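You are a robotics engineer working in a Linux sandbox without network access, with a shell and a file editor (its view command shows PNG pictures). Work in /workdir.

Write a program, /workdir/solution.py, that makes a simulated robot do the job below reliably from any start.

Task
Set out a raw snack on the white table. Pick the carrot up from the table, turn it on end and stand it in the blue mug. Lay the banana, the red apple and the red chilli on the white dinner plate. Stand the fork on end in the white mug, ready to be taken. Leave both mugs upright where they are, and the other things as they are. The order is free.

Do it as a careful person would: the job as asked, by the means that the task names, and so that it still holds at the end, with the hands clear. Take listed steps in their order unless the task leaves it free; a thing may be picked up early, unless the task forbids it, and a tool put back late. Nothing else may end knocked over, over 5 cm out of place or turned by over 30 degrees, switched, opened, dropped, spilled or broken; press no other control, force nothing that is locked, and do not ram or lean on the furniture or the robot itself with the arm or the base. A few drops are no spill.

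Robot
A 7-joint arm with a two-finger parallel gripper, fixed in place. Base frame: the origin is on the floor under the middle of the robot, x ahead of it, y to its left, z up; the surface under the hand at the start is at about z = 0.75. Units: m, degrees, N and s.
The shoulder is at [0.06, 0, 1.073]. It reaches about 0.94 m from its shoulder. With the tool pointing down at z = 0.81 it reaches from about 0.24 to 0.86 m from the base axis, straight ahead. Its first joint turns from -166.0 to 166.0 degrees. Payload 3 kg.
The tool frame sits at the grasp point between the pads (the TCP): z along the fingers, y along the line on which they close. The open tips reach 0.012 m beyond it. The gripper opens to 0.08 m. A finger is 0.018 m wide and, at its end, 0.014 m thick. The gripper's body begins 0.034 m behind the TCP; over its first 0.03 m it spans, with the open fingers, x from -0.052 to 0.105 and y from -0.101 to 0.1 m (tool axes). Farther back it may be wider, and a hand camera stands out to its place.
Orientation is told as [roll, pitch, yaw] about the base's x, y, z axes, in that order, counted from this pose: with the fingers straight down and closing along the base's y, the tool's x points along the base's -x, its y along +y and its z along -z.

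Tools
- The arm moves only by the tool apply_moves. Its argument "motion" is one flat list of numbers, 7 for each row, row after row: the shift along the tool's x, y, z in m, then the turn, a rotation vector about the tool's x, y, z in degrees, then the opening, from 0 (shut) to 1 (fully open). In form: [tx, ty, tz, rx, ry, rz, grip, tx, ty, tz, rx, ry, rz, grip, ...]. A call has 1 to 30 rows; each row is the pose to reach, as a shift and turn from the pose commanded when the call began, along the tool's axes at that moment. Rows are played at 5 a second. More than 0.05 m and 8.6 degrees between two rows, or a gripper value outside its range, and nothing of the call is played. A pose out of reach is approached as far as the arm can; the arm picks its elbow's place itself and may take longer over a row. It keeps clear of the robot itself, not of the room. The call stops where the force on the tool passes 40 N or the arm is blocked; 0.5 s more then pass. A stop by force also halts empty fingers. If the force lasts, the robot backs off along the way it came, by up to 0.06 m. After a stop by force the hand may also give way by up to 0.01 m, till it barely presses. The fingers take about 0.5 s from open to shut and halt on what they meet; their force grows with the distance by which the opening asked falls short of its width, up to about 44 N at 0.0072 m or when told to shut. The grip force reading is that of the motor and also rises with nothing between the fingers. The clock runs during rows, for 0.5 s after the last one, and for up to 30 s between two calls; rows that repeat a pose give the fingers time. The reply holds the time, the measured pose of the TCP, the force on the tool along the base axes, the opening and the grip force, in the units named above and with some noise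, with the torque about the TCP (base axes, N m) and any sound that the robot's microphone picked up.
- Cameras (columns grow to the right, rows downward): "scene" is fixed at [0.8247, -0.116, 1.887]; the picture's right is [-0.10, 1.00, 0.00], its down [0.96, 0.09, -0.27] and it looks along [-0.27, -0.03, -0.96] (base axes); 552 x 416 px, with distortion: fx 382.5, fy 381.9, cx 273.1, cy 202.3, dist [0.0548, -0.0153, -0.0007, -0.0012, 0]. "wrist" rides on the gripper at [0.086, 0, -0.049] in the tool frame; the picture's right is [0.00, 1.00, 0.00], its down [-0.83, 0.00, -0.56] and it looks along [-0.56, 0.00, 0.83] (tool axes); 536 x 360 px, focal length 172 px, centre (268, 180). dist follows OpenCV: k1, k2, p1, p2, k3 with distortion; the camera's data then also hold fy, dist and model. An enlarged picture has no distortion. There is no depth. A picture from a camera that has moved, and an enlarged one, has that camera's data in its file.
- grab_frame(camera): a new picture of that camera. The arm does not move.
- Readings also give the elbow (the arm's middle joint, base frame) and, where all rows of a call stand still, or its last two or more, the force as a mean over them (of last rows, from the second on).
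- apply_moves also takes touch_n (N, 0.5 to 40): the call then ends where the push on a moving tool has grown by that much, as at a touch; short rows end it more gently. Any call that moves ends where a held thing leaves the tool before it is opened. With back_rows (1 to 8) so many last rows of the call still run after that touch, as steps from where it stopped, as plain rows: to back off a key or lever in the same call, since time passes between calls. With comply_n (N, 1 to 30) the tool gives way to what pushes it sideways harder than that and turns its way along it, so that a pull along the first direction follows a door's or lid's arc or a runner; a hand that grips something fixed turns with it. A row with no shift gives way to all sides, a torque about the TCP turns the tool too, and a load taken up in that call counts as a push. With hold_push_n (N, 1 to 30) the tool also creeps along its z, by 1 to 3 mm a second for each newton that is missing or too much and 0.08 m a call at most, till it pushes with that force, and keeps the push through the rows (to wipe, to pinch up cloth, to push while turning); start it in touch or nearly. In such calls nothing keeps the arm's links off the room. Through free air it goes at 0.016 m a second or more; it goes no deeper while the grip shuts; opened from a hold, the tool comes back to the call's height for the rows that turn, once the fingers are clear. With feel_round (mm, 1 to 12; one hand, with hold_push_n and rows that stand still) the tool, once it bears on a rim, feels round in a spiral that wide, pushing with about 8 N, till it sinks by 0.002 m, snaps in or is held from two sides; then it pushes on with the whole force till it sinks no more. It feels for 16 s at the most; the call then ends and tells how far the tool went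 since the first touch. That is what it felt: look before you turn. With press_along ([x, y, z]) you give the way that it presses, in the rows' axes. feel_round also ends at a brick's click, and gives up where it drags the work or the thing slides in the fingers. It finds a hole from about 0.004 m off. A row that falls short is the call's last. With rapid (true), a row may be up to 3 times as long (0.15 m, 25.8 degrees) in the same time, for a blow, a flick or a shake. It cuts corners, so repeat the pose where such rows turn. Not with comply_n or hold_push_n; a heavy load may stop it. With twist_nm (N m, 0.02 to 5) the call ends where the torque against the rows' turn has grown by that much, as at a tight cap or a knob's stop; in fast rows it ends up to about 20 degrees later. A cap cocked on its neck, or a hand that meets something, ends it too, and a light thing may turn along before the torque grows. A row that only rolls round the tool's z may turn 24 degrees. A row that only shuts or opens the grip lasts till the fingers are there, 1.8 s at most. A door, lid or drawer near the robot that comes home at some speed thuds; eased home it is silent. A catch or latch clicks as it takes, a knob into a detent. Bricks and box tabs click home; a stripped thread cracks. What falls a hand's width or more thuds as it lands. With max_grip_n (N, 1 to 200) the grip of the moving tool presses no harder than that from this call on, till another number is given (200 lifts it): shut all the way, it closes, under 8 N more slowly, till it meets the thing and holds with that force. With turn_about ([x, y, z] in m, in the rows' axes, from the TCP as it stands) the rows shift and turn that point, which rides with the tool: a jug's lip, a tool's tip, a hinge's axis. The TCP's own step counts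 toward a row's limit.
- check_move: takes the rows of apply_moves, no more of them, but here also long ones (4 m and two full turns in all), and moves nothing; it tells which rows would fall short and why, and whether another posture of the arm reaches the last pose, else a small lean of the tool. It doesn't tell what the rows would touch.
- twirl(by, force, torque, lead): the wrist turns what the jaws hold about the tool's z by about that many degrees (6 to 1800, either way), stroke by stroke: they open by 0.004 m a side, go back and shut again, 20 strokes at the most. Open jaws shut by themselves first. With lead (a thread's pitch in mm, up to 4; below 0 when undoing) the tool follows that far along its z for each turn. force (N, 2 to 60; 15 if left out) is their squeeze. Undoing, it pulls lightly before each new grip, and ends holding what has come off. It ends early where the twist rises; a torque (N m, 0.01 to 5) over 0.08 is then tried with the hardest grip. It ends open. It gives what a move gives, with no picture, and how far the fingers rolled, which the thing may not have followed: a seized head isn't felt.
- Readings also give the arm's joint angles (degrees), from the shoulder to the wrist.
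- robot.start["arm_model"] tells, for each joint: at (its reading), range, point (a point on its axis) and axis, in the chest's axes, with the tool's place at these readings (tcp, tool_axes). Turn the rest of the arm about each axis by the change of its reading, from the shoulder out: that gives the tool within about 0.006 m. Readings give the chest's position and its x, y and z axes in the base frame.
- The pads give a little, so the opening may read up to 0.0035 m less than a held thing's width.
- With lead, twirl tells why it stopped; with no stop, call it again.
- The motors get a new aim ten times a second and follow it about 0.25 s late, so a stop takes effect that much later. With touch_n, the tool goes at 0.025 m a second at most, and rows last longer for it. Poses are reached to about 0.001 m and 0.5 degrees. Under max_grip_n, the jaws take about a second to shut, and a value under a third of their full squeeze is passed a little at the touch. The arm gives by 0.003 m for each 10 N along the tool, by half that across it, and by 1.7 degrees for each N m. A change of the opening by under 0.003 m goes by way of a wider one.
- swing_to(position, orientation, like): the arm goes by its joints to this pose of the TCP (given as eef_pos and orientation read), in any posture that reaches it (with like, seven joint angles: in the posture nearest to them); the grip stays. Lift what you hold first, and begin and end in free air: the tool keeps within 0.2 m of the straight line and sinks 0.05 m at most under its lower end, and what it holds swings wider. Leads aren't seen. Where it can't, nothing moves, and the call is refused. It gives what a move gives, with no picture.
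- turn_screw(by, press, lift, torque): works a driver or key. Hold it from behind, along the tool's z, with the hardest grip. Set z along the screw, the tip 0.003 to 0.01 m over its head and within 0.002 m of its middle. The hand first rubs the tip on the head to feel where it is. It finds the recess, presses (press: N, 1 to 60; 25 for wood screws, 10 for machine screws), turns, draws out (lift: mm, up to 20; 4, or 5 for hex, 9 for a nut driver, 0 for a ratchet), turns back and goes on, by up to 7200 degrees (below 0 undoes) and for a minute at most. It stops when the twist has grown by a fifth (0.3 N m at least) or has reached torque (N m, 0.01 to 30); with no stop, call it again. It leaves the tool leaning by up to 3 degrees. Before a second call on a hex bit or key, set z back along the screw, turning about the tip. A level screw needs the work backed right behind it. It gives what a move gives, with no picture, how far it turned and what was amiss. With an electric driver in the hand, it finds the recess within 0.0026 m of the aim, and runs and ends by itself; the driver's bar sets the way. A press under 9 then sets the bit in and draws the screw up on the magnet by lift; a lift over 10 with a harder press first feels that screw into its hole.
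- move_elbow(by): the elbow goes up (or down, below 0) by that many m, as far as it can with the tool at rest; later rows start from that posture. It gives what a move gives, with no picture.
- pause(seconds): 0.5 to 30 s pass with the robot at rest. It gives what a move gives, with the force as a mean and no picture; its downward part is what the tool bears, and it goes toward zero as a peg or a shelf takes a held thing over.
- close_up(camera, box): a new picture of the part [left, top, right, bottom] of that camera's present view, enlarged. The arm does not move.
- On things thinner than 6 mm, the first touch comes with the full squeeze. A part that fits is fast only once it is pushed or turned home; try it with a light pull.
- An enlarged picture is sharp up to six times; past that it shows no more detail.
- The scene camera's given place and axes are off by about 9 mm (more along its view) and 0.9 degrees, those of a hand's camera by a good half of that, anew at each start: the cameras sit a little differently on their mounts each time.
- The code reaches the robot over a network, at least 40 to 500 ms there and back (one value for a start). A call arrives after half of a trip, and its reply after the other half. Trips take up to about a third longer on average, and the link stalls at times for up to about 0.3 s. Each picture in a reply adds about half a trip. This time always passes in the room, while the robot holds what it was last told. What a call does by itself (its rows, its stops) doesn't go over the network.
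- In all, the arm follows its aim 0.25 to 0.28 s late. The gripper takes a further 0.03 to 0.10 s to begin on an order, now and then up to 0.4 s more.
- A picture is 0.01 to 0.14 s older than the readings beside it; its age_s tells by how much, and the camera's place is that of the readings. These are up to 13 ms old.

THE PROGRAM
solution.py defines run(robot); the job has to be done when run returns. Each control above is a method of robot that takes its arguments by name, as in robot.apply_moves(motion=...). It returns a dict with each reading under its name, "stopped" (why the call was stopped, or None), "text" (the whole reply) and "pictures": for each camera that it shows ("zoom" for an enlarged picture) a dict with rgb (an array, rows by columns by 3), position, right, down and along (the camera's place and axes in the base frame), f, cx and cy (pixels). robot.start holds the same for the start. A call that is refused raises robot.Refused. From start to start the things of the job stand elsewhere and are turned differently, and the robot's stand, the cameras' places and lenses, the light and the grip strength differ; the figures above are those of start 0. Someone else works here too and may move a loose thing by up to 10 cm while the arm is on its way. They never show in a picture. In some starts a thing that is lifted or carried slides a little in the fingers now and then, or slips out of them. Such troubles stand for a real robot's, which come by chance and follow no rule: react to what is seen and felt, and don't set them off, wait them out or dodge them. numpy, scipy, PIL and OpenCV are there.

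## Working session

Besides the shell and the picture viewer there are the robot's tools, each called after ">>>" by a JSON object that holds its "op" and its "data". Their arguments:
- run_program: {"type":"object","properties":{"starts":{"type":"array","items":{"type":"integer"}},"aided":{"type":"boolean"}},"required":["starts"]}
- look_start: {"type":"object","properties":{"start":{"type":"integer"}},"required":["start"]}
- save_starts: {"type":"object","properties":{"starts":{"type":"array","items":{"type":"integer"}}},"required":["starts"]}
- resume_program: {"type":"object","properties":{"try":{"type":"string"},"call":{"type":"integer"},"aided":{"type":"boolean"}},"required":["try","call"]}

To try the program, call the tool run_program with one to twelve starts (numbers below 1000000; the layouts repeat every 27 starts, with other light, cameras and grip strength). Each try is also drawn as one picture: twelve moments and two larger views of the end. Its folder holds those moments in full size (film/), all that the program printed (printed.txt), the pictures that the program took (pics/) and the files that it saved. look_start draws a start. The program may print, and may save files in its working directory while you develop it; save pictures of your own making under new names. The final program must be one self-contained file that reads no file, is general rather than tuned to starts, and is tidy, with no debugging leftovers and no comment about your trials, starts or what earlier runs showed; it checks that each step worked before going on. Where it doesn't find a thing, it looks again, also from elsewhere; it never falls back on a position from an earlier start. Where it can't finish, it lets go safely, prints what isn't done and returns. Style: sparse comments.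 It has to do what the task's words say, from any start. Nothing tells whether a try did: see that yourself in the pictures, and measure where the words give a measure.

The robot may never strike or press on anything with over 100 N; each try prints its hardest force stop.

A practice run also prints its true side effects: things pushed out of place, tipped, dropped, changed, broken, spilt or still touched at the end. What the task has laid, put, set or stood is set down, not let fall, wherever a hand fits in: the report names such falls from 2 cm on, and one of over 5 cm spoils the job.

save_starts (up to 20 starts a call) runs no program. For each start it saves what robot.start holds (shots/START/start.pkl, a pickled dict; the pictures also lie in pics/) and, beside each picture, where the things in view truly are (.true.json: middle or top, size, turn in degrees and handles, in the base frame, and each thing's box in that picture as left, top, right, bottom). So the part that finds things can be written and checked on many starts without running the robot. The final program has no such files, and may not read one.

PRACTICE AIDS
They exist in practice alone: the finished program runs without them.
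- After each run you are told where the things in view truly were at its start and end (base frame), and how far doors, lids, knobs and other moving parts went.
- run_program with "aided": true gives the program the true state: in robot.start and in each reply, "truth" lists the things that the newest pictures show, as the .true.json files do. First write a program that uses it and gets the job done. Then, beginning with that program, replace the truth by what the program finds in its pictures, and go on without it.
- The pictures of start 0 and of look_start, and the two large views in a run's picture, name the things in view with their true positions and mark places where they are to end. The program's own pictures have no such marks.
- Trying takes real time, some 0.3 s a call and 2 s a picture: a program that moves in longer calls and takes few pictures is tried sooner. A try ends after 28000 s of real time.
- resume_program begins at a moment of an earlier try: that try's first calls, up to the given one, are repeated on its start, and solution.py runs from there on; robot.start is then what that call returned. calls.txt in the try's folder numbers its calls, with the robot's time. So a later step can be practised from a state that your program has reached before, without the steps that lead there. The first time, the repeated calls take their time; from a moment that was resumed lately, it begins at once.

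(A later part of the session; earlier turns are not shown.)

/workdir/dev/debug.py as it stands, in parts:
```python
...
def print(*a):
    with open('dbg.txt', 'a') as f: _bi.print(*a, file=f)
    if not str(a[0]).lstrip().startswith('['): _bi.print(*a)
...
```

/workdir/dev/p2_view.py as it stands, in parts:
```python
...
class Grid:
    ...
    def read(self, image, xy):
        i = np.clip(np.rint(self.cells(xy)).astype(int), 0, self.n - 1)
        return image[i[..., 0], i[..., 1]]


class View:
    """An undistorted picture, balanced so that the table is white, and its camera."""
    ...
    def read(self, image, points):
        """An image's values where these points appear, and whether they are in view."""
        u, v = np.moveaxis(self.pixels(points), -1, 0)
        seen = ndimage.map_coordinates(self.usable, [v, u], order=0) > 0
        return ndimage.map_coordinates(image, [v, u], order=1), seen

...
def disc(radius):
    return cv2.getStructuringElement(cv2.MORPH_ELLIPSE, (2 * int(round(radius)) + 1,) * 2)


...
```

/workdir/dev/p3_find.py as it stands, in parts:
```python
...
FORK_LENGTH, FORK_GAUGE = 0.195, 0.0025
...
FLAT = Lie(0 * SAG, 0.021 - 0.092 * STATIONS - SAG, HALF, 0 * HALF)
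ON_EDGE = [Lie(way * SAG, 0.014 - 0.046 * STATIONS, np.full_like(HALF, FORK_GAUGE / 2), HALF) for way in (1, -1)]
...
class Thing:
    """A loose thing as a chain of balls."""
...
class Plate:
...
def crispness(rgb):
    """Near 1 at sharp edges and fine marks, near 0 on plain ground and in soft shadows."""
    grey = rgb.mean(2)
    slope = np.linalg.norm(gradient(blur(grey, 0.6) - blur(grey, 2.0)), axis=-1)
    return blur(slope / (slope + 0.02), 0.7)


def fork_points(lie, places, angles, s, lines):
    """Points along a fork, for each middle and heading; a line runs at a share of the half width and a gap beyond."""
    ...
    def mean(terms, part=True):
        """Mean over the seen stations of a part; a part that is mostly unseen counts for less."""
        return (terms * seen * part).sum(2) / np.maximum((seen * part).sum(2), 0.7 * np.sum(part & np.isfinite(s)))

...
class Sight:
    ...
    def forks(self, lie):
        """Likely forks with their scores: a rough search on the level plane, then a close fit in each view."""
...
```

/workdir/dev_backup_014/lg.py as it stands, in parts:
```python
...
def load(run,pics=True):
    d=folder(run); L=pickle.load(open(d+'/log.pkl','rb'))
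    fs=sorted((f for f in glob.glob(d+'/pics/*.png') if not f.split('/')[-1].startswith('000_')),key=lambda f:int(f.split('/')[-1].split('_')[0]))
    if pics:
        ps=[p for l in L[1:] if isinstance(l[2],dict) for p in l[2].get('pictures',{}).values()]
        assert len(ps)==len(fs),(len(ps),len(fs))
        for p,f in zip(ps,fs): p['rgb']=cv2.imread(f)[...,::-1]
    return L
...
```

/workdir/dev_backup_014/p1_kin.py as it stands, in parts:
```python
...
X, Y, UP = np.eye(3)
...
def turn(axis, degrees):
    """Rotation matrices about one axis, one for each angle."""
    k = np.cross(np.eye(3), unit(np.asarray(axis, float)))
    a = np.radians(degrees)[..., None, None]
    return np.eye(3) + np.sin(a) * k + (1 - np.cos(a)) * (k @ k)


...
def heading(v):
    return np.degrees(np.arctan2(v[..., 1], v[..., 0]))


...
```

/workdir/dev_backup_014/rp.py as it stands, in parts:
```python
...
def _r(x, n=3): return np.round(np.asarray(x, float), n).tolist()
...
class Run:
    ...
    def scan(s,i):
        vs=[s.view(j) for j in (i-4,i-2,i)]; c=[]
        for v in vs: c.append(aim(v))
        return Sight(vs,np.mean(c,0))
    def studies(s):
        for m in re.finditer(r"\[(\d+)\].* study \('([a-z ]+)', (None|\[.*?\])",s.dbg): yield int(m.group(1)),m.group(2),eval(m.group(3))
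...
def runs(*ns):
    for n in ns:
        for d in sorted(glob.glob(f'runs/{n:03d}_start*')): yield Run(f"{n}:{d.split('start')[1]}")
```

>>> {"op": "run_program", "data": {"starts": [112,113,114,115,116,117,118,119,120,121,122,123], "aided": true}}

```text
start 112: the program ran to its end; ended at 645 s after 283 calls; force stops 0; side effects: none; picture: runs/023_start112/film.png
truly, at the start (base frame, m): carrot middle [0.324, 0.36, 0.766], turned -65.0 degrees; mug middle [0.548, 0.35, 0.797], turned 0.0 degrees; banana middle [0.695, 0.492, 0.766]; dinner plate middle [0.325, 0.645, 0.762], turned 4.0 degrees; apple middle [0.526, 0.035, 0.783], turned -3.0 degrees; chilli middle [0.527, 0.462, 0.759], turned -64.0 degrees; fork middle [0.364, -0.02, 0.761], turned -14.0 degrees; mug middle [0.495, 0.213, 0.797], turned -63.0 degrees
truly, at the end (base frame, m): carrot middle [0.513, 0.356, 0.84], turned -26.0 degrees; mug middle [0.548, 0.35, 0.797], turned 0.0 degrees; banana middle [0.369, 0.616, 0.773]; dinner plate middle [0.325, 0.645, 0.762], turned 4.0 degrees; apple middle [0.321, 0.641, 0.789], turned 119.0 degrees; chilli middle [0.3, 0.697, 0.767], turned -3.0 degrees; fork middle [0.493, 0.255, 0.838], turned -99.0 degrees; mug middle [0.495, 0.213, 0.797], turned -63.0 degrees; takeout bowl middle [0.769, 0.358, 0.785], turned 0.0 degrees; onion middle [0.78, 0.05, 0.789], turned 10.0 degrees
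fork: it slipped out of the fingers
fork: it slipped out of the fingers
fork: it is not seen where it was
The snack is set out.

start 113: the program ran to its end; ended at 422 s after 226 calls; force stops 0; side effects: none; picture: runs/023_start113/film.png
truly, at the start (base frame, m): carrot middle [0.467, 0.053, 0.766], turned -175.0 degrees; mug middle [0.588, 0.174, 0.797], turned 33.0 degrees; banana middle [0.695, 0.292, 0.766]; dinner plate middle [0.3, 0.408, 0.762], turned 15.0 degrees; apple middle [0.622, 0.0, 0.783], turned 22.0 degrees; chilli middle [0.802, 0.443, 0.759], turned 78.0 degrees; fork middle [0.298, -0.215, 0.761], turned -2.0 degrees; mug middle [0.506, -0.131, 0.797], turned -53.0 degrees; takeout bowl middle [0.769, 0.158, 0.785], turned 0.0 degrees
truly, at the end (base frame, m): carrot middle [0.569, 0.182, 0.84], turned -78.0 degrees; mug middle [0.588, 0.174, 0.797], turned 33.0 degrees; banana middle [0.286, 0.358, 0.773]; dinner plate middle [0.3, 0.408, 0.762], turned 15.0 degrees; apple middle [0.299, 0.409, 0.789], turned 112.0 degrees; chilli middle [0.291, 0.464, 0.766], turned 0.0 degrees; fork middle [0.491, -0.091, 0.838], turned -83.0 degrees; mug middle [0.506, -0.131, 0.797], turned -53.0 degrees; onion middle [0.78, -0.15, 0.789], turned 10.0 degrees; takeout bowl middle [0.769, 0.158, 0.785], turned 0.0 degrees; masking tape middle [0.51, -0.41, 0.762], turned 0.0 degrees
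truly, parts that move: clamp release lever turns from 0 (shut) to 20 (open) degrees: -0 at the start, -0 to -0 on the way, -0 at the end
carrot: the hand met something on its way down
   REFUSED swing_to it found no way there; nothing moved
The snack is set out.

start 114: the program ran to its end; ended at 428 s after 199 calls; force stops 0; side effects: none; picture: runs/023_start114/film.png
truly, at the start (base frame, m): carrot middle [0.381, -0.153, 0.766], turned -18.0 degrees; mug middle [0.666, -0.061, 0.797], turned 102.0 degrees; banana middle [0.745, 0.042, 0.766]; dinner plate middle [0.435, 0.116, 0.762], turned -77.0 degrees; apple middle [0.566, -0.389, 0.783], turned 5.0 degrees; chilli middle [0.85, 0.143, 0.759], turned -165.0 degrees; fork middle [0.286, -0.428, 0.761], turned -92.0 degrees; mug middle [0.634, -0.237, 0.797], turned -28.0 degrees; potato middle [0.35, -0.599, 0.774], turned 0.0 degrees
truly, at the end (base frame, m): carrot middle [0.668, -0.062, 0.84], turned -86.0 degrees; mug middle [0.666, -0.061, 0.797], turned 102.0 degrees; banana middle [0.451, 0.069, 0.773]; dinner plate middle [0.435, 0.116, 0.762], turned -77.0 degrees; apple middle [0.437, 0.123, 0.789], turned 80.0 degrees; chilli middle [0.467, 0.163, 0.767], turned -59.0 degrees; fork middle [0.626, -0.204, 0.838], turned -110.0 degrees; mug middle [0.634, -0.237, 0.797], turned -28.0 degrees; takeout bowl middle [0.819, -0.092, 0.785], turned 0.0 degrees; onion middle [0.83, -0.4, 0.789], turned 10.0 degrees
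truly, parts that move: clamp release lever turns from 0 (shut) to 20 (open) degrees: -0 at the start, -0 to -0 on the way, -0 at the end; clamp jaw slides from -27 (shut) to 30 (open) mm: -0.8 at the start, -0.8 to -0.8 on the way, -0.8 at the end
The snack is set out.

start 115: the program ran to its end; ended at 521 s after 261 calls; force stops 0; side effects: usb lead was pushed out of place; picture: runs/023_start115/film.png
truly, at the start (base frame, m): carrot middle [0.367, -0.179, 0.766], turned 169.0 degrees; mug middle [0.455, -0.006, 0.797], turned -5.0 degrees; banana middle [0.695, 0.092, 0.766]; dinner plate middle [0.4, 0.21, 0.762], turned 0.0 degrees; apple middle [0.591, 0.005, 0.783], turned -118.0 degrees; chilli middle [0.868, 0.205, 0.759], turned -16.0 degrees; fork middle [0.464, -0.406, 0.761], turned -13.0 degrees; mug middle [0.557, -0.203, 0.797], turned -110.0 degrees; potato middle [0.3, -0.549, 0.774], turned 0.0 degrees; masking tape middle [0.51, -0.61, 0.762], turned 0.0 degrees
truly, at the end (base frame, m): mug middle [0.455, -0.006, 0.797], turned -5.0 degrees; banana middle [0.444, 0.18, 0.773]; dinner plate middle [0.4, 0.21, 0.762], turned 0.0 degrees; apple middle [0.399, 0.21, 0.789], turned -103.0 degrees; chilli middle [0.387, 0.266, 0.765], turned 12.0 degrees; fork middle [0.559, -0.16, 0.838], turned -73.0 degrees; mug middle [0.56, -0.201, 0.797], turned -112.0 degrees; long usb cable middle [0.534, -0.064, 0.757]; wide usb plug middle [0.465, -0.117, 0.761], turned -89.0 degrees; takeout bowl middle [0.769, -0.042, 0.785], turned 0.0 degrees; slim usb plug middle [0.714, 0.023, 0.754], turned -5.0 degrees; onion middle [0.78, -0.35, 0.789], turned 10.0 degrees; paper cup middle [0.92, -0.33, 0.806], turned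 0.0 degrees
truly, parts that move: clamp jaw slides from -27 (shut) to 30 (open) mm: -0.8 at the start, -0.8 to -0.8 on the way, -0.8 at the end; clamp release lever turns from 0 (shut) to 20 (open) degrees: -0 at the start, -0 to -0 on the way, -0 at the end; laptop power button slides from 0 (shut) to 2 (open) mm: -0 at the start, -0 to -0 on the way, -0 at the end; laptop lid turns from 0 (shut) to 125 (open) degrees: 108.1 at the start, 108.1 to 108.1 on the way, 108.1 at the end
The snack is set out.

start 116: the program ran to its end; ended at 380 s after 203 calls; force stops 0; side effects: none; picture: runs/023_start116/film.png
truly, at the start (base frame, m): carrot middle [0.38, 0.073, 0.766], turned -132.0 degrees; mug middle [0.585, 0.036, 0.797], turned 1.0 degrees; banana middle [0.695, 0.192, 0.766]; dinner plate middle [0.303, 0.358, 0.762], turned -158.0 degrees; apple middle [0.668, -0.287, 0.783], turned 38.0 degrees; chilli middle [0.808, 0.249, 0.759], turned 99.0 degrees; fork middle [0.44, -0.314, 0.761], turned 65.0 degrees; mug middle [0.602, -0.151, 0.797], turned -177.0 degrees; potato middle [0.3, -0.449, 0.774], turned 0.0 degrees; masking tape middle [0.51, -0.51, 0.762], turned 0.0 degrees
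truly, at the end (base frame, m): carrot middle [0.565, 0.054, 0.841], turned -94.0 degrees; mug middle [0.585, 0.036, 0.797], turned 1.0 degrees; banana middle [0.349, 0.342, 0.773]; dinner plate middle [0.303, 0.358, 0.762], turned -158.0 degrees; apple middle [0.294, 0.357, 0.789], turned 159.0 degrees; chilli middle [0.248, 0.377, 0.766], turned 56.0 degrees; fork middle [0.612, -0.124, 0.838], turned -80.0 degrees; mug middle [0.602, -0.151, 0.797], turned -177.0 degrees; onion middle [0.78, -0.25, 0.789], turned 10.0 degrees; takeout bowl middle [0.769, 0.058, 0.785], turned 0.0 degrees; paper cup middle [0.92, -0.23, 0.806], turned 0.0 degrees
truly, parts that move: clamp release lever turns from 0 (shut) to 20 (open) degrees: -0 at the start, -0 to -0 on the way, -0 at the end; clamp jaw slides from -27 (shut) to 30 (open) mm: -0.8 at the start, -0.8 to -0.8 on the way, -0.8 at the end
The snack is set out.

start 117: the program ran to its end; ended at 383 s after 200 calls; force stops 0; side effects: none; picture: runs/023_start117/film.png
truly, at the start (base frame, m): carrot middle [0.363, 0.351, 0.766], turned -169.0 degrees; mug middle [0.602, 0.273, 0.797], turned -176.0 degrees; banana middle [0.745, 0.492, 0.766]; dinner plate middle [0.359, 0.603, 0.762], turned 88.0 degrees; apple middle [0.597, 0.065, 0.783], turned -69.0 degrees; chilli middle [0.565, 0.619, 0.759], turned 79.0 degrees; fork middle [0.354, 0.215, 0.761], turned -40.0 degrees; mug middle [0.598, 0.17, 0.797], turned 0.0 degrees; potato middle [0.35, -0.149, 0.774], turned 0.0 degrees; onion middle [0.83, 0.05, 0.789], turned 10.0 degrees; masking tape middle [0.56, -0.21, 0.762], turned 0.0 degrees
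truly, at the end (base frame, m): carrot middle [0.627, 0.259, 0.84], turned 111.0 degrees; mug middle [0.602, 0.273, 0.797], turned -176.0 degrees; banana middle [0.409, 0.584, 0.773]; dinner plate middle [0.359, 0.603, 0.762], turned 89.0 degrees; apple middle [0.357, 0.603, 0.789], turned 35.0 degrees; chilli middle [0.303, 0.621, 0.766], turned 66.0 degrees; fork middle [0.587, 0.195, 0.838], turned -107.0 degrees; mug middle [0.598, 0.17, 0.797], turned 0.0 degrees; onion middle [0.83, 0.05, 0.789], turned 10.0 degrees; takeout bowl middle [0.819, 0.358, 0.785], turned 0.0 degrees
The snack is set out.

start 118: the program ran to its end; ended at 401 s after 202 calls; force stops 0; side effects: none; picture: runs/023_start118/film.png
truly, at the start (base frame, m): carrot middle [0.419, 0.182, 0.766], turned -152.0 degrees; mug middle [0.561, 0.395, 0.797], turned -115.0 degrees; banana middle [0.568, 0.627, 0.766]; dinner plate middle [0.294, 0.471, 0.762], turned -46.0 degrees; apple middle [0.749, 0.354, 0.783], turned -39.0 degrees; chilli middle [0.469, 0.679, 0.759], turned 38.0 degrees; fork middle [0.53, 0.03, 0.761], turned -111.0 degrees; mug middle [0.805, 0.224, 0.797], turned -18.0 degrees
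truly, at the end (base frame, m): carrot middle [0.552, 0.417, 0.841], turned -23.0 degrees; mug middle [0.561, 0.395, 0.797], turned -115.0 degrees; banana middle [0.346, 0.48, 0.773]; dinner plate middle [0.294, 0.471, 0.762], turned -46.0 degrees; apple middle [0.29, 0.466, 0.789], turned -9.0 degrees; chilli middle [0.239, 0.487, 0.766], turned 54.0 degrees; fork middle [0.789, 0.256, 0.838], turned -88.0 degrees; mug middle [0.805, 0.224, 0.797], turned -18.0 degrees; onion middle [0.94, 0.375, 0.789], turned 55.0 degrees; masking tape middle [0.933, 0.0, 0.762], turned 45.0 degrees; hex key middle [1.032, 0.085, 0.752], turned 130.0 degrees; potato middle [0.742, -0.105, 0.774], turned 45.0 degrees
truly, parts that move: clamp release lever turns from 0 (shut) to 20 (open) degrees: -0 at the start, -0 to -0 on the way, -0 at the end
The snack is set out.

start 119: the program ran to its end; ended at 1116 s after 680 calls; force stops 0; side effects: none; picture: runs/023_start119/film.png
truly, at the start (base frame, m): carrot middle [0.923, -0.038, 0.766], turned 28.0 degrees; mug middle [0.765, -0.064, 0.797], turned 72.0 degrees; banana middle [0.555, -0.242, 0.766]; dinner plate middle [0.871, -0.312, 0.762], turned 86.0 degrees; apple middle [0.573, 0.223, 0.783], turned 79.0 degrees; chilli middle [0.428, -0.444, 0.759], turned -13.0 degrees; fork middle [0.858, 0.264, 0.761], turned 39.0 degrees; mug middle [0.865, 0.11, 0.797], turned 57.0 degrees; takeout bowl middle [0.481, -0.108, 0.785], turned -180.0 degrees; bar clamp middle [0.253, -0.384, 0.69], turned 180.0 degrees; raisin bagel middle [0.59, -0.443, 0.769]; clamp jaw middle [0.251, -0.384, 0.704], slid to -0.0008 (shut -0.027, open 0.03)
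truly, at the end (base frame, m): carrot middle [0.738, -0.083, 0.839], turned 13.0 degrees; mug middle [0.765, -0.064, 0.797], turned 72.0 degrees; banana middle [0.822, -0.333, 0.773]; dinner plate middle [0.871, -0.312, 0.762], turned 86.0 degrees; apple middle [0.877, -0.313, 0.789], turned 95.0 degrees; chilli middle [0.89, -0.258, 0.767], turned -40.0 degrees; fork middle [0.866, 0.071, 0.838], turned 115.0 degrees; mug middle [0.865, 0.11, 0.797], turned 57.0 degrees; potato middle [0.95, 0.399, 0.774], turned 180.0 degrees
truly, parts that move: clamp jaw slides from -27 (shut) to 30 (open) mm: -0.8 at the start, -0.8 to -0.8 on the way, -0.8 at the end; clamp release lever turns from 0 (shut) to 20 (open) degrees: -0 at the start, -0 to -0 on the way, -0 at the end
banana: the plate is nowhere to be seen
banana: the plate is nowhere to be seen
banana: the plate is nowhere to be seen
banana: the plate is nowhere to be seen
The snack is set out.

start 120: the program ran to its end; ended at 449 s after 206 calls; force stops 0; side effects: none; picture: runs/023_start120/film.png
truly, at the start (base frame, m): carrot middle [0.342, 0.199, 0.766], turned -46.0 degrees; mug middle [0.433, 0.579, 0.797], turned -24.0 degrees; banana middle [0.426, 0.768, 0.766]; dinner plate middle [0.168, 0.46, 0.762], turned -145.0 degrees; apple middle [0.655, 0.551, 0.783], turned 118.0 degrees; chilli middle [0.205, 0.751, 0.759], turned 152.0 degrees; fork middle [0.573, 0.222, 0.761], turned 87.0 degrees; mug middle [0.462, 0.347, 0.797], turned 115.0 degrees; potato middle [0.601, 0.036, 0.774], turned 45.0 degrees
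truly, at the end (base frame, m): carrot middle [0.407, 0.586, 0.839], turned 56.0 degrees; mug middle [0.433, 0.579, 0.797], turned -24.0 degrees; banana middle [0.217, 0.482, 0.773]; dinner plate middle [0.168, 0.46, 0.762], turned -145.0 degrees; apple middle [0.168, 0.459, 0.789], turned 103.0 degrees; chilli middle [0.109, 0.463, 0.766], turned 79.0 degrees; fork middle [0.446, 0.344, 0.839], turned -19.0 degrees; mug middle [0.462, 0.347, 0.797], turned 115.0 degrees; potato middle [0.601, 0.036, 0.774], turned 45.0 degrees
truly, parts that move: clamp release lever turns from 0 (shut) to 20 (open) degrees: -0 at the start, -0 to -0 on the way, -0 at the end
The snack is set out.

start 121: the program ran to its end; ended at 405 s after 228 calls; force stops 0; side effects: none; picture: runs/023_start121/film.png
truly, at the start (base frame, m): carrot middle [0.307, 0.186, 0.766], turned 90.0 degrees; mug middle [0.444, 0.34, 0.797], turned -39.0 degrees; banana middle [0.745, 0.442, 0.766]; dinner plate middle [0.45, 0.56, 0.762], turned 0.0 degrees; apple middle [0.715, -0.073, 0.783], turned 132.0 degrees; chilli middle [0.66, 0.543, 0.759], turned 5.0 degrees; fork middle [0.48, 0.122, 0.761], turned -178.0 degrees; mug middle [0.504, -0.01, 0.797], turned 18.0 degrees
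truly, at the end (base frame, m): carrot middle [0.424, 0.354, 0.833], turned 179.0 degrees; mug middle [0.444, 0.34, 0.797], turned -39.0 degrees; banana middle [0.494, 0.53, 0.773]; dinner plate middle [0.45, 0.56, 0.762], turned 0.0 degrees; apple middle [0.45, 0.561, 0.789], turned -153.0 degrees; chilli middle [0.424, 0.611, 0.767], turned 6.0 degrees; fork middle [0.479, 0.01, 0.838], turned -72.0 degrees; mug middle [0.504, -0.01, 0.797], turned 18.0 degrees; potato middle [0.35, -0.199, 0.774], turned 0.0 degrees; masking tape middle [0.56, -0.26, 0.762], turned 0.0 degrees; onion middle [0.83, 0.0, 0.789], turned 10.0 degrees
truly, parts that move: clamp jaw slides from -27 (shut) to 30 (open) mm: -0.8 at the start, -0.8 to -0.8 on the way, -0.8 at the end; clamp release lever turns from 0 (shut) to 20 (open) degrees: -0 at the start, -0 to -0 on the way, -0 at the end
The snack is set out.

start 122: the program ran to its end; ended at 423 s after 199 calls; force stops 0; side effects: none; picture: runs/023_start122/film.png
truly, at the start (base frame, m): carrot middle [0.247, 0.343, 0.766], turned -106.0 degrees; mug middle [0.553, 0.319, 0.797], turned -2.0 degrees; banana middle [0.695, 0.492, 0.766]; dinner plate middle [0.39, 0.583, 0.762], turned 0.0 degrees; apple middle [0.865, 0.195, 0.783], turned 39.0 degrees; chilli middle [0.625, 0.594, 0.759], turned -180.0 degrees; fork middle [0.298, 0.159, 0.761], turned -49.0 degrees; mug middle [0.461, 0.123, 0.797], turned 168.0 degrees
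truly, at the end (base frame, m): carrot middle [0.521, 0.331, 0.841], turned -42.0 degrees; mug middle [0.553, 0.319, 0.797], turned -2.0 degrees; banana middle [0.434, 0.553, 0.773]; dinner plate middle [0.39, 0.583, 0.762], turned 0.0 degrees; apple middle [0.382, 0.58, 0.789], turned 41.0 degrees; chilli middle [0.354, 0.613, 0.765], turned -152.0 degrees; fork middle [0.465, 0.141, 0.838], turned -63.0 degrees; mug middle [0.462, 0.123, 0.797], turned 168.0 degrees; onion middle [0.78, 0.05, 0.789], turned 10.0 degrees; takeout bowl middle [0.769, 0.358, 0.785], turned 0.0 degrees
truly, parts that move: clamp release lever turns from 0 (shut) to 20 (open) degrees: -0 at the start, -0 to -0 on the way, -0 at the end
The snack is set out.

start 123: the program ran to its end; ended at 472 s after 227 calls; force stops 0; side effects: none; picture: runs/023_start123/film.png
truly, at the start (base frame, m): carrot middle [0.364, 0.183, 0.766], turned 146.0 degrees; mug middle [0.528, 0.185, 0.797], turned 133.0 degrees; banana middle [0.745, 0.242, 0.766]; dinner plate middle [0.377, 0.468, 0.762], turned 85.0 degrees; apple middle [0.632, -0.057, 0.783], turned 87.0 degrees; chilli middle [0.907, 0.263, 0.759], turned -17.0 degrees; fork middle [0.435, -0.097, 0.761], turned 61.0 degrees; mug middle [0.597, -0.226, 0.797], turned 82.0 degrees
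truly, at the end (base frame, m): carrot middle [0.543, 0.155, 0.841], turned 90.0 degrees; mug middle [0.528, 0.185, 0.797], turned 133.0 degrees; banana middle [0.42, 0.443, 0.773]; dinner plate middle [0.377, 0.468, 0.762], turned 85.0 degrees; apple middle [0.37, 0.467, 0.789], turned -168.0 degrees; chilli middle [0.337, 0.514, 0.767], turned 22.0 degrees; fork middle [0.618, -0.258, 0.838], turned 149.0 degrees; mug middle [0.597, -0.226, 0.797], turned 82.0 degrees; masking tape middle [0.56, -0.46, 0.762], turned 0.0 degrees; hex key middle [0.69, -0.47, 0.752], turned 85.0 degrees; onion middle [0.83, -0.2, 0.789], turned 10.0 degrees; potato middle [0.35, -0.399, 0.774], turned 0.0 degrees
truly, parts that move: clamp jaw slides from -27 (shut) to 30 (open) mm: -0.8 at the start, -0.8 to -0.8 on the way, -0.8 at the end; clamp release lever turns from 0 (shut) to 20 (open) degrees: -0 at the start, -0 to -0 on the way, -0 at the end
carrot: the fingers did not get hold of it
The snack is set out.
```

```bash
cd /workdir && python3 dev/sm.py 23 | grep -v "  fall "
```

```text
== 23:112 calls 284 tilts [73, 61] The snack is set out.
   (97)   slide apple [0, 0, 5] /pick/line
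   [159] plan ('fork', 'ASIDE', 'g', 0.9, [0.394, -0.028, 0.765], 'tilt', 14, 180014, 'open', 0.04, 'end', 1.8, [0.541, -0.022, 0.765], 14, [0, 9, -4, 138, 25, 35, 62])
   (162) fork: it slipped out of the fingers
   [183] plan ('fork', 'ASIDE', 'g', 0.9, [0.397, -0.022, 0.765], 'tilt', 14, 180014, 'open', 0.04, 'end', 2.0, [0.579, 0.015, 0.765], 14, [1, 14, 2, 132, -25, 36, -68])
   [191] STOP /pick/line stopped in row 5: the held thing left the tool; the commanded pose is now the measured one p=[0.3961, -0.0231, 0.823] w=0.0003 F=[-2.0, 0.7, 1.6]
   (191) fork: it slipped out of the fingers
   (218)   MOVED fork [89, -46, 0] /pick hand 114->10
   [219] lies_there (fork, False)
   (219) fork: it is not seen where it was
   [247] STOP /pick/line stopped in row 2: the force on the tool changed by as much as was asked; the commanded pos p=[0.5139, -0.0692, 0.7664] w=0.0295 F=[0.1, 0.2, -0.2]
== 23:113 calls 227 tilts [75, 60] The snack is set out.
   [47] lower (-0.012, 0.0278, False)
   [129] STOP /pick stopped in row 12: the force on the tool changed by as much as was asked; the commanded po p=[0.4902, 0.0543, 0.7753] w=0.0419 F=[0.0, -0.2, 1.1]
   (129) carrot: the hand met something on its way down
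   (129)   MOVED carrot [-29, 41, 0] /pick hand 112->25
   (189) REFUSED swing_to it found no way there; nothing moved
== 23:114 calls 200 tilts [72, 60] The snack is set out.
== 23:115 calls 262 tilts [72, 60] The snack is set out.
   [73] stands_there (plate, False)
   (177)   slide chilli [-13, -8, 110] /pick/line
   (178)   slide chilli [-270, 469, 209] carry/look_ahead/glide
   (179)   slide chilli [-54, -323, 254] carry/look_ahead/glide
   (181)   slide chilli [47, 117, -78] /carry/glide
   (182)   slide chilli [-77, 6, -37] /stand/lower/line
   [183] lower (-0.0112, 0.0021, True)
   (183)   slide chilli [-31, 3, -17] /stand/lower/line
   [213] scene
== 23:116 calls 204 tilts [78, 61] The snack is set out.
   (98)   slide apple [-1, 1, 6] /pick/line
   (100)   slide apple [0, 0, 9] carry/look_ahead/glide
   [135] SLIP 0.0 [0.005, 0.0, -0.001]
== 23:117 calls 201 tilts [70, 60] The snack is set out.
   [134] SLIP 0.0 [0.002, 0.0, 0.003]
== 23:118 calls 203 tilts [73, 60] The snack is set out.
== 23:119 calls 681 tilts [86, 60] The snack is set out.
   [10] survey ([-4.4, -2.3, -4.1, 6.2, 8.4, -4.4], ['white mug'])
   [12] scene
   [46] stands_there (plate, False)
   [52] study ('plate', None, [], [])
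   [55] scene
   [62] study ('plate', None, [], [])
   [65] scene
   [72] study ('plate', None, [], [])
   [78] study ('plate', None, [], [])
   [84] study ('plate', None, [], [])
   [90] study ('plate', None, [], [])
   [96] study ('plate', None, [], [])
   [102] study ('plate', None, [], [])
   [108] study ('plate', None, [], [])
   [115] study ('plate', None, [], [])
   [121] study ('plate', None, [], [])
   [128] study ('plate', None, [], [])
   [134] study ('plate', None, [], [])
   (134) banana: the plate is nowhere to be seen
   [165] stands_there (plate, False)
   [171] study ('plate', None, [], [])
   [174] scene
   [181] study ('plate', None, [], [])
   [184] scene
   [191] study ('plate', None, [], [])
   [197] study ('plate', None, [], [])
   [203] study ('plate', None, [], [])
   [209] study ('plate', None, [], [])
   [215] study ('plate', None, [], [])
   [221] study ('plate', None, [], [])
   [227] study ('plate', None, [], [])
   [234] study ('plate', None, [], [])
   [240] study ('plate', None, [], [])
   [247] study ('plate', None, [], [])
   [253] study ('plate', None, [], [])
   (253) banana: the plate is nowhere to be seen
   [284] stands_there (plate, False)
   [290] study ('plate', None, [], [])
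   [293] scene
   [300] study ('plate', None, [], [])
   [303] scene
   [310] study ('plate', None, [], [])
   [316] study ('plate', None, [], [])
   [322] study ('plate', None, [], [])
   [328] study ('plate', None, [], [])
   [334] study ('plate', None, [], [])
   [340] study ('plate', None, [], [])
   [346] study ('plate', None, [], [])
   [353] study ('plate', None, [], [])
   [359] study ('plate', None, [], [])
   [366] study ('plate', None, [], [])
   [372] study ('plate', None, [], [])
   (372) banana: the plate is nowhere to be seen
   [403] stands_there (plate, False)
   [409] study ('plate', None, [], [])
   [412] scene
   [419] study ('plate', None, [], [])
   [422] scene
   [429] study ('plate', None, [], [])
   [435] study ('plate', None, [], [])
   [441] study ('plate', None, [], [])
   [447] study ('plate', None, [], [])
   [453] study ('plate', None, [], [])
   [459] study ('plate', None, [], [])
   [465] study ('plate', None, [], [])
   [472] study ('plate', None, [], [])
   [478] study ('plate', None, [], [])
   [485] study ('plate', None, [], [])
   [491] study ('plate', None, [], [])
   (491) banana: the plate is nowhere to be seen
   [575] STOP /pick stopped in row 13: the force on the tool changed by as much as was asked; the commanded po p=[0.5711, 0.223, 0.7872] w=0.0802 F=[-0.1, 0.5, 0.3]
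   (612)   slide carrot [-3, 0, 13] /pick/line
   [614] SLIP -22.0 [-0.0, -0.0, -0.002]
== 23:120 calls 207 tilts [94, 62] The snack is set out.
   (131)   slide carrot [-6, 1, 7] /pick/line
   [133] SLIP -20.0 [-0.003, 0.0, -0.004]
   (140)   MOVED carrot [-5, -1, -1] /scan/glide hand 54->185
== 23:121 calls 229 tilts [53, 61] The snack is set out.
   [124] plan ('carrot', 'ASIDE', 'g', 0.8, [0.307, 0.215, 0.765], 'tilt', 14, 180014, 'open', 0.05, 'end', 2.4, [0.304, 0.354, 0.765], 14, [51, 3, 5, 147, -25, 34, -55])
   [151] plan ('carrot', 'rev', 'g', 0.2, [0.303, 0.356, 0.765], 'tilt', 14, 14, 'open', 0.05, 'end', 1.7, [0.41, 0.351, 0.871], 60, [30, 28, 1, 98, 28, 106, -152])
== 23:122 calls 200 tilts [75, 61] The snack is set out.
   [133] SLIP 0.0 [0.005, -0.0, -0.001]
== 23:123 calls 228 tilts [72, 61] The snack is set out.
   [10] survey ([1.1, -1.3, -4.7, -5.5, -0.2, 0.3], ['white mug'])
   [12] scene
   [64] plan ('chilli', '', 'g', 30.8, [0.864, 0.272, 0.766], 'tilt', 42, 42, 'open', 0.032, 'end', 34.0, [0.297, 0.497, 0.786], 42, [72, 15, 0, 129, -66, 45, -51])
   (130) carrot: the fingers did not get hold of it
   (132)   MOVED carrot [-52, 20, 0] /pick hand 111->24
   (134)   MOVED carrot [3, 5, 0] /pick/grip hand 80->80
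```

```bash
cd /workdir && grep -E "study|plan|pick|scene|survey|stands" runs/023_start115/dbg.txt | sed -n '1,2p;22,45p' | cut -c1-190; echo; grep -E "study|plan|pick|survey" runs/023_start119/dbg.txt | sed -n '1,10p' | cut -c1-200
```

```text
[10] t=13 cpu=16.6 survey ([-3.0, -0.8, -2.5, -5.5, -7.8, 4.4], [])
[16] t=34 cpu=2.7 study ('white mug', [0.563, -0.186, 0.845], [], [])
[141] t=252 cpu=0.4 pick ('carrot', 'w', 0.0199, 0.019)
[157] t=283 cpu=2.4 study ('blue mug', [0.437, -0.006, 0.845], ['blue mug'], ['carrot'])
[163] t=291 cpu=2.5 study ('white mug', [0.562, -0.186, 0.845], ['blue mug'], ['carrot'])
[169] t=299 cpu=19.9 study ('fork', [0.535, 0.567, 0.761], ['blue mug'], ['carrot'])
[169] t=299 cpu=1.6 plan ('fork', '', 'g', 4.6, [0.578, 0.59, 0.766], 'tilt', 9, 7, 'open', 0.024, 'end', 8.0, [0.557, -0.161, 0.871], 64, [-33, 32, 1, 92, 34, 108, -143])
[177] t=338 cpu=0.7 pick ('fork', 'w', 0.0023, 0.002)
[193] t=372 cpu=2.1 study ('white mug', [0.562, -0.186, 0.845], ['blue mug'], ['carrot'])
[199] t=379 cpu=18.6 study ('fork', [0.581, -0.014, 0.761], ['blue mug'], ['carrot'])
[205] t=403 cpu=7.3 study ('fork', [0.71, 0.024, 0.758], ['blue mug'], ['carrot'])
[211] t=415 cpu=16.5 study ('fork', [0.586, -0.009, 0.761], ['blue mug'], ['carrot'])
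[213] t=436 cpu=0.2 scene 
[219] t=445 cpu=5.1 study ('fork', [0.5, -0.416, 0.758], ['blue mug'], ['carrot'])
[219] t=445 cpu=1.7 plan ('fork', '', 'g', 1.4, [0.452, -0.405, 0.766], 'tilt', 21, 21, 'open', 0.029, 'end', 3.4, [0.558, -0.169, 0.866], 64, [-35, 31, 1, 95, 37, 105, -146])
[228] t=469 cpu=0.6 pick ('fork', 'w', 0.0072, 0.007)
[243] t=497 cpu=2.5 study ('white mug', [0.562, -0.186, 0.845], ['blue mug', 'white mug'], ['fork'])
[249] t=505 cpu=2.2 study ('plate', [0.399, 0.209, 0.775], ['blue mug', 'white mug'], ['fork'])
[255] t=512 cpu=2.9 study ('blue mug', [0.437, -0.006, 0.845], ['blue mug', 'white mug'], ['fork'])
[261] t=520 cpu=2.8 study ('white mug', [0.562, -0.186, 0.845], ['blue mug', 'white mug'], ['fork'])

[10] t=14 cpu=11.8 survey ([-4.4, -2.3, -4.1, 6.2, 8.4, -4.4], ['white mug'])
[18] t=37 cpu=2.0 study ('white mug', [0.855, 0.096, 0.845], [], [])
[24] t=44 cpu=2.0 study ('blue mug', [0.759, -0.081, 0.845], [], [])
[30] t=52 cpu=2.3 study ('plate', [0.871, -0.312, 0.775], [], [])
[36] t=61 cpu=1.9 study ('banana', [0.553, -0.24, 0.766], [], [])
[36] t=61 cpu=1.4 plan ('banana', '', 'g', 1.8, [0.579, -0.23, 0.766], 'tilt', 21, 21, 'open', 0.055, 'end', 5.8, [0.806, -0.318, 0.787], 21, [-19, 55, 0, 61, -22, 54, -108])
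[44] t=79 cpu=0.4 pick ('banana', 'w', 0.0278, 0.033)
[52] t=89 cpu=0.2 study ('plate', None, [], [])
[62] t=114 cpu=0.1 study ('plate', None, [], [])
[72] t=135 cpu=0.2 study ('plate', None, [], [])
```

```bash
cd /workdir && python3 dev/lg.py pics 23:115 2 4 167 172 199 217 && cp view/a.png view/b.png && python3 dev/lg.py pics 23:119 28 46 48 50 52 60 && python3 -c "
import cv2,numpy as np
a,b=cv2.imread('view/b.png'),cv2.imread('view/a.png'); w=min(a.shape[1],b.shape[1]); M=np.vstack([a[:,:w],b[:,:w]]); cv2.imwrite('view/a.png',cv2.resize(M,None,fx=.85,fy=.85,interpolation=cv2.INTER_AREA))"
```

```text
(no output)
```

View /workdir/view/a.png

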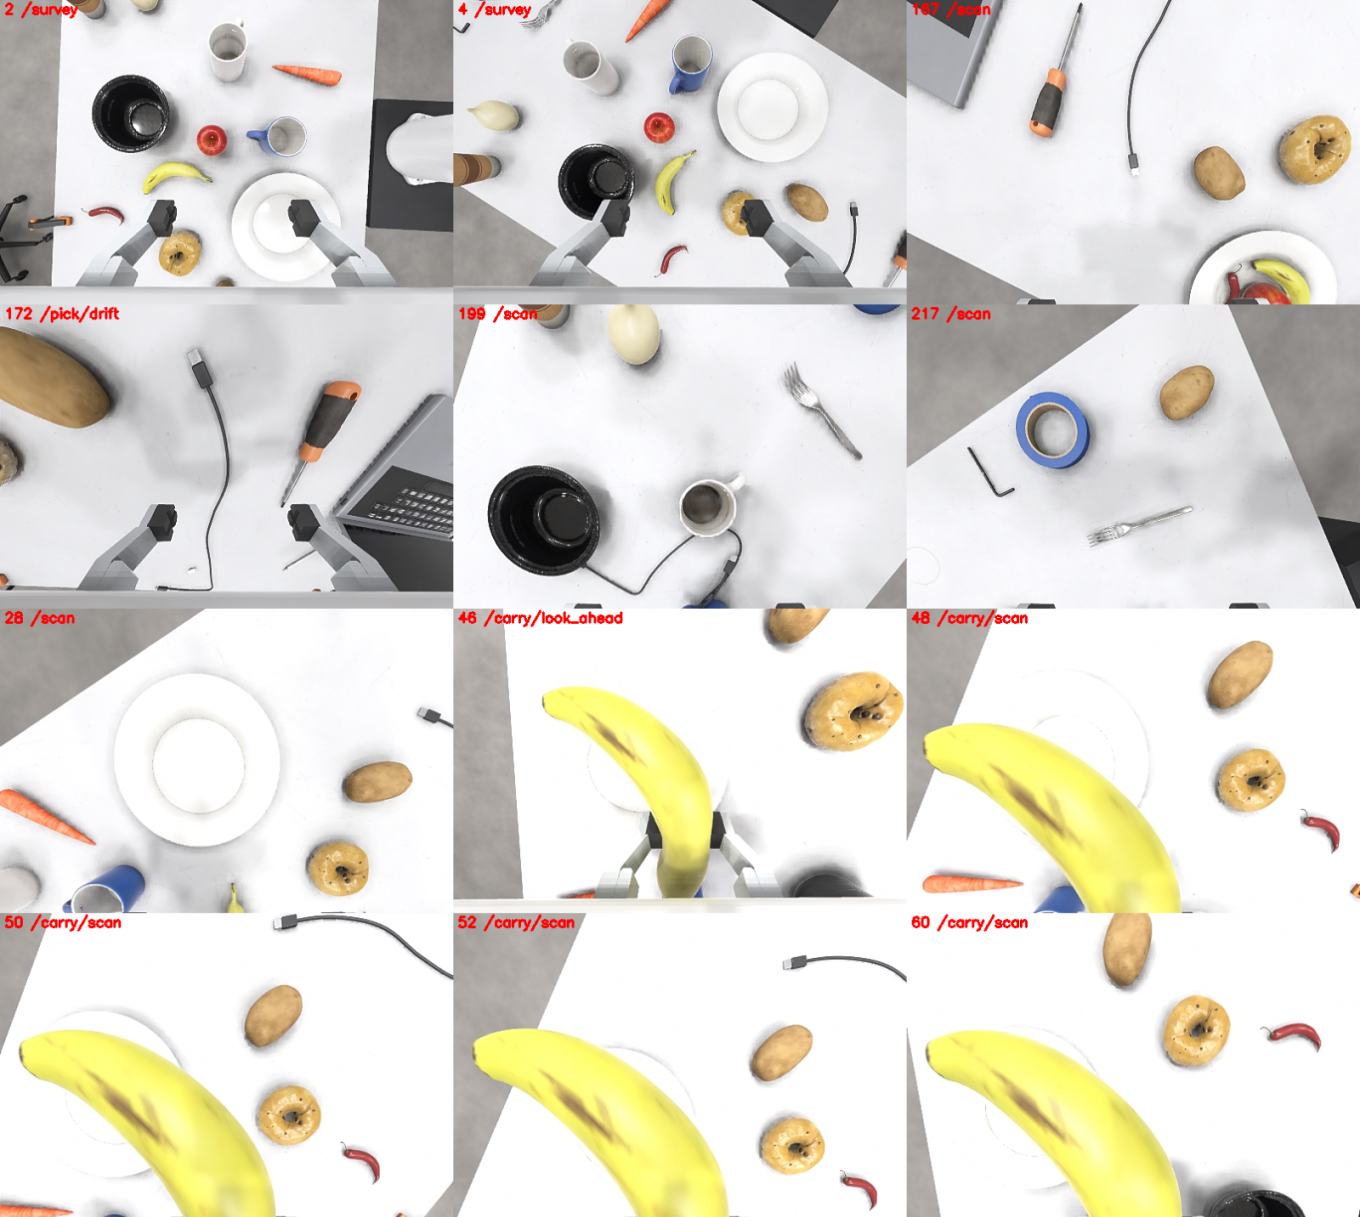

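```bash
cd /workdir && cat > dev/t_lie5.py <<'EOF'
exec(open('dev/rp.py').read())
def stats(V,f):
    s=np.linspace(0,FORK_LENGTH,27); mid=(f.spine[0]+f.spine[-1])[:2]/2; a=heading(f.spine[-1]-f.spine[0])
    L=fork_points(f.lie,mid[None],np.array([a]),s,[(0,0),(-.7,0),(.7,0)])[0]
    dark=np.array([v.read(cv2.erode(v.rgb.mean(2),disc(2)),L[0])[0] for v in V])
    ring=np.concatenate([f.spine[k]+0.022*turn(UP,a+d+np.arange(-80.,81,4))[:,:,0] for k,d in((0,180),(-1,0))])
    cr=np.mean([v.read(crispness(v.rgb),ring)[0] for v in V],0).reshape(2,-1).max(1)
    return 'dark all/head/handle',_r([np.median(dark),np.median(dark[:,:9]),np.median(dark[:,12:])],2),'ends',_r(cr,2)
if sys.argv[1]=='0':
    for n,vs,c,sc,spine,k in pickle.load(open('dev/lie_cases.pkl','rb'))[10:]:
        V=[]
        for d in vs:
            v=View.__new__(View); v.__dict__.update(d); V.append(v)
        print(n,*stats(V,Thing('fork',spine,np.ones(27),ON_EDGE[k])))
    r=Run('23:115')
    for i in (169,199,205,211):
        S=r.scan(i)
        for nm,lies in(('flat',[FLAT]),('edge',ON_EDGE)):
            sc,f=max([x for lie in lies for x in S.forks(lie)],key=lambda x:x[0]); print(i,nm,round(float(sc),2),_r(f.centre,2),*stats(S.views,f),flush=True)
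else:
    for r in runs(23,14):
        for i,name,c in r.studies():
            if name=='fork' and c and not(r.name=='23:115' and i<215):
                S=r.scan(i); sc,f=max(S.forks(FLAT),key=lambda x:x[0]); print(r.name,round(float(sc),2),*stats(S.views,f)[1::2],flush=True); break
EOF
(timeout 560 python3 dev/t_lie5.py 0 > /tmp/l1.txt 2>&1 &); timeout 560 python3 dev/t_lie5.py 1; cat /tmp/l1.txt
```

```text
23:112 1.08 [0.47, 0.53, 0.45] [0.26, 0.18]
23:113 0.98 [0.53, 0.6, 0.48] [0.15, 0.73]
23:114 0.96 [0.63, 0.6, 0.66] [0.14, 0.06]
23:115 0.99 [0.53, 0.54, 0.51] [0.23, 0.16]
23:116 0.99 [0.52, 0.6, 0.51] [0.12, 0.06]
23:117 1.03 [0.63, 0.66, 0.61] [0.11, 0.07]
23:118 0.88 [0.66, 0.49, 0.71] [0.08, 0.08]
23:119 0.97 [0.61, 0.56, 0.64] [0.25, 0.12]
23:120 1.13 [0.49, 0.51, 0.49] [0.12, 0.12]
23:121 0.97 [0.7, 0.62, 0.74] [0.12, 0.11]
23:122 0.99 [0.62, 0.62, 0.64] [0.14, 0.09]
23:123 1.03 [0.48, 0.55, 0.46] [0.17, 0.06]
14:17 1.01 [0.59, 0.56, 0.61] [0.15, 0.07]
14:27 1.04 [0.54, 0.6, 0.49] [0.14, 0.07]
14:28 1.08 [0.52, 0.56, 0.49] [0.18, 0.08]
14:29 0.98 [0.54, 0.62, 0.5] [0.1, 0.68]
14:32 0.99 [0.54, 0.61, 0.48] [0.13, 0.73]
14:37 0.88 [0.62, 0.47, 0.69] [0.08, 0.12]
14:38 0.97 [0.64, 0.58, 0.68] [0.23, 0.13]
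14:39 1.18 [0.49, 0.58, 0.46] [0.11, 0.07]
14:41 1.08 [0.58, 0.6, 0.58] [0.17, 0.13]
14:47 1.03 [0.54, 0.6, 0.52] [0.08, 0.6]
14:50 1.03 [0.64, 0.64, 0.67] [0.11, 0.1]
14:52 1.05 [0.5, 0.5, 0.48] [0.21, 0.29]
T 21:110:42 dark all/head/handle [0.64, 0.62, 0.64] ends [0.12, 0.06]
T 21:110:126 dark all/head/handle [0.66, 0.62, 0.66] ends [0.12, 0.08]
T 21:2:42 dark all/head/handle [0.68, 0.63, 0.68] ends [0.11, 0.06]
T 21:2:127 dark all/head/handle [0.73, 0.7, 0.74] ends [0.08, 0.06]
T 22:83:42 dark all/head/handle [0.66, 0.61, 0.68] ends [0.19, 0.07]
T 22:83:54 dark all/head/handle [0.67, 0.59, 0.69] ends [0.21, 0.07]
T 15:108:186 dark all/head/handle [0.61, 0.6, 0.6] ends [0.08, 0.64]
T 15:108:194 dark all/head/handle [0.6, 0.58, 0.6] ends [0.09, 0.42]
T 15:108:231 dark all/head/handle [0.57, 0.56, 0.57] ends [0.13, 0.69]
T 15:108:239 dark all/head/handle [0.6, 0.59, 0.6] ends [0.12, 0.58]
169 flat 0.43 [0.55, 0.71, 0.76] dark all/head/handle [0.56, 0.34, 0.57] ends [0.79, 0.03]
169 edge 1.09 [0.7, 0.61, 0.76] dark all/head/handle [0.2, 0.18, 0.2] ends [0.54, 0.83]
199 flat 0.74 [0.69, 0.02, 0.76] dark all/head/handle [0.25, 0.13, 0.28] ends [0.57, 0.08]
199 edge 1.07 [0.56, -0.1, 0.76] dark all/head/handle [0.25, 0.26, 0.22] ends [0.66, 0.65]
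205 flat 0.91 [0.71, 0.02, 0.76] dark all/head/handle [0.18, 0.13, 0.18] ends [0.7, 0.11]
205 edge 1.17 [0.56, -0.1, 0.76] dark all/head/handle [0.26, 0.25, 0.26] ends [0.54, 0.71]
211 flat 0.77 [0.7, 0.03, 0.76] dark all/head/handle [0.16, 0.12, 0.17] ends [0.68, 0.23]
211 edge 1.08 [0.59, -0.01, 0.76] dark all/head/handle [0.24, 0.23, 0.24] ends [0.2, 0.75]
```

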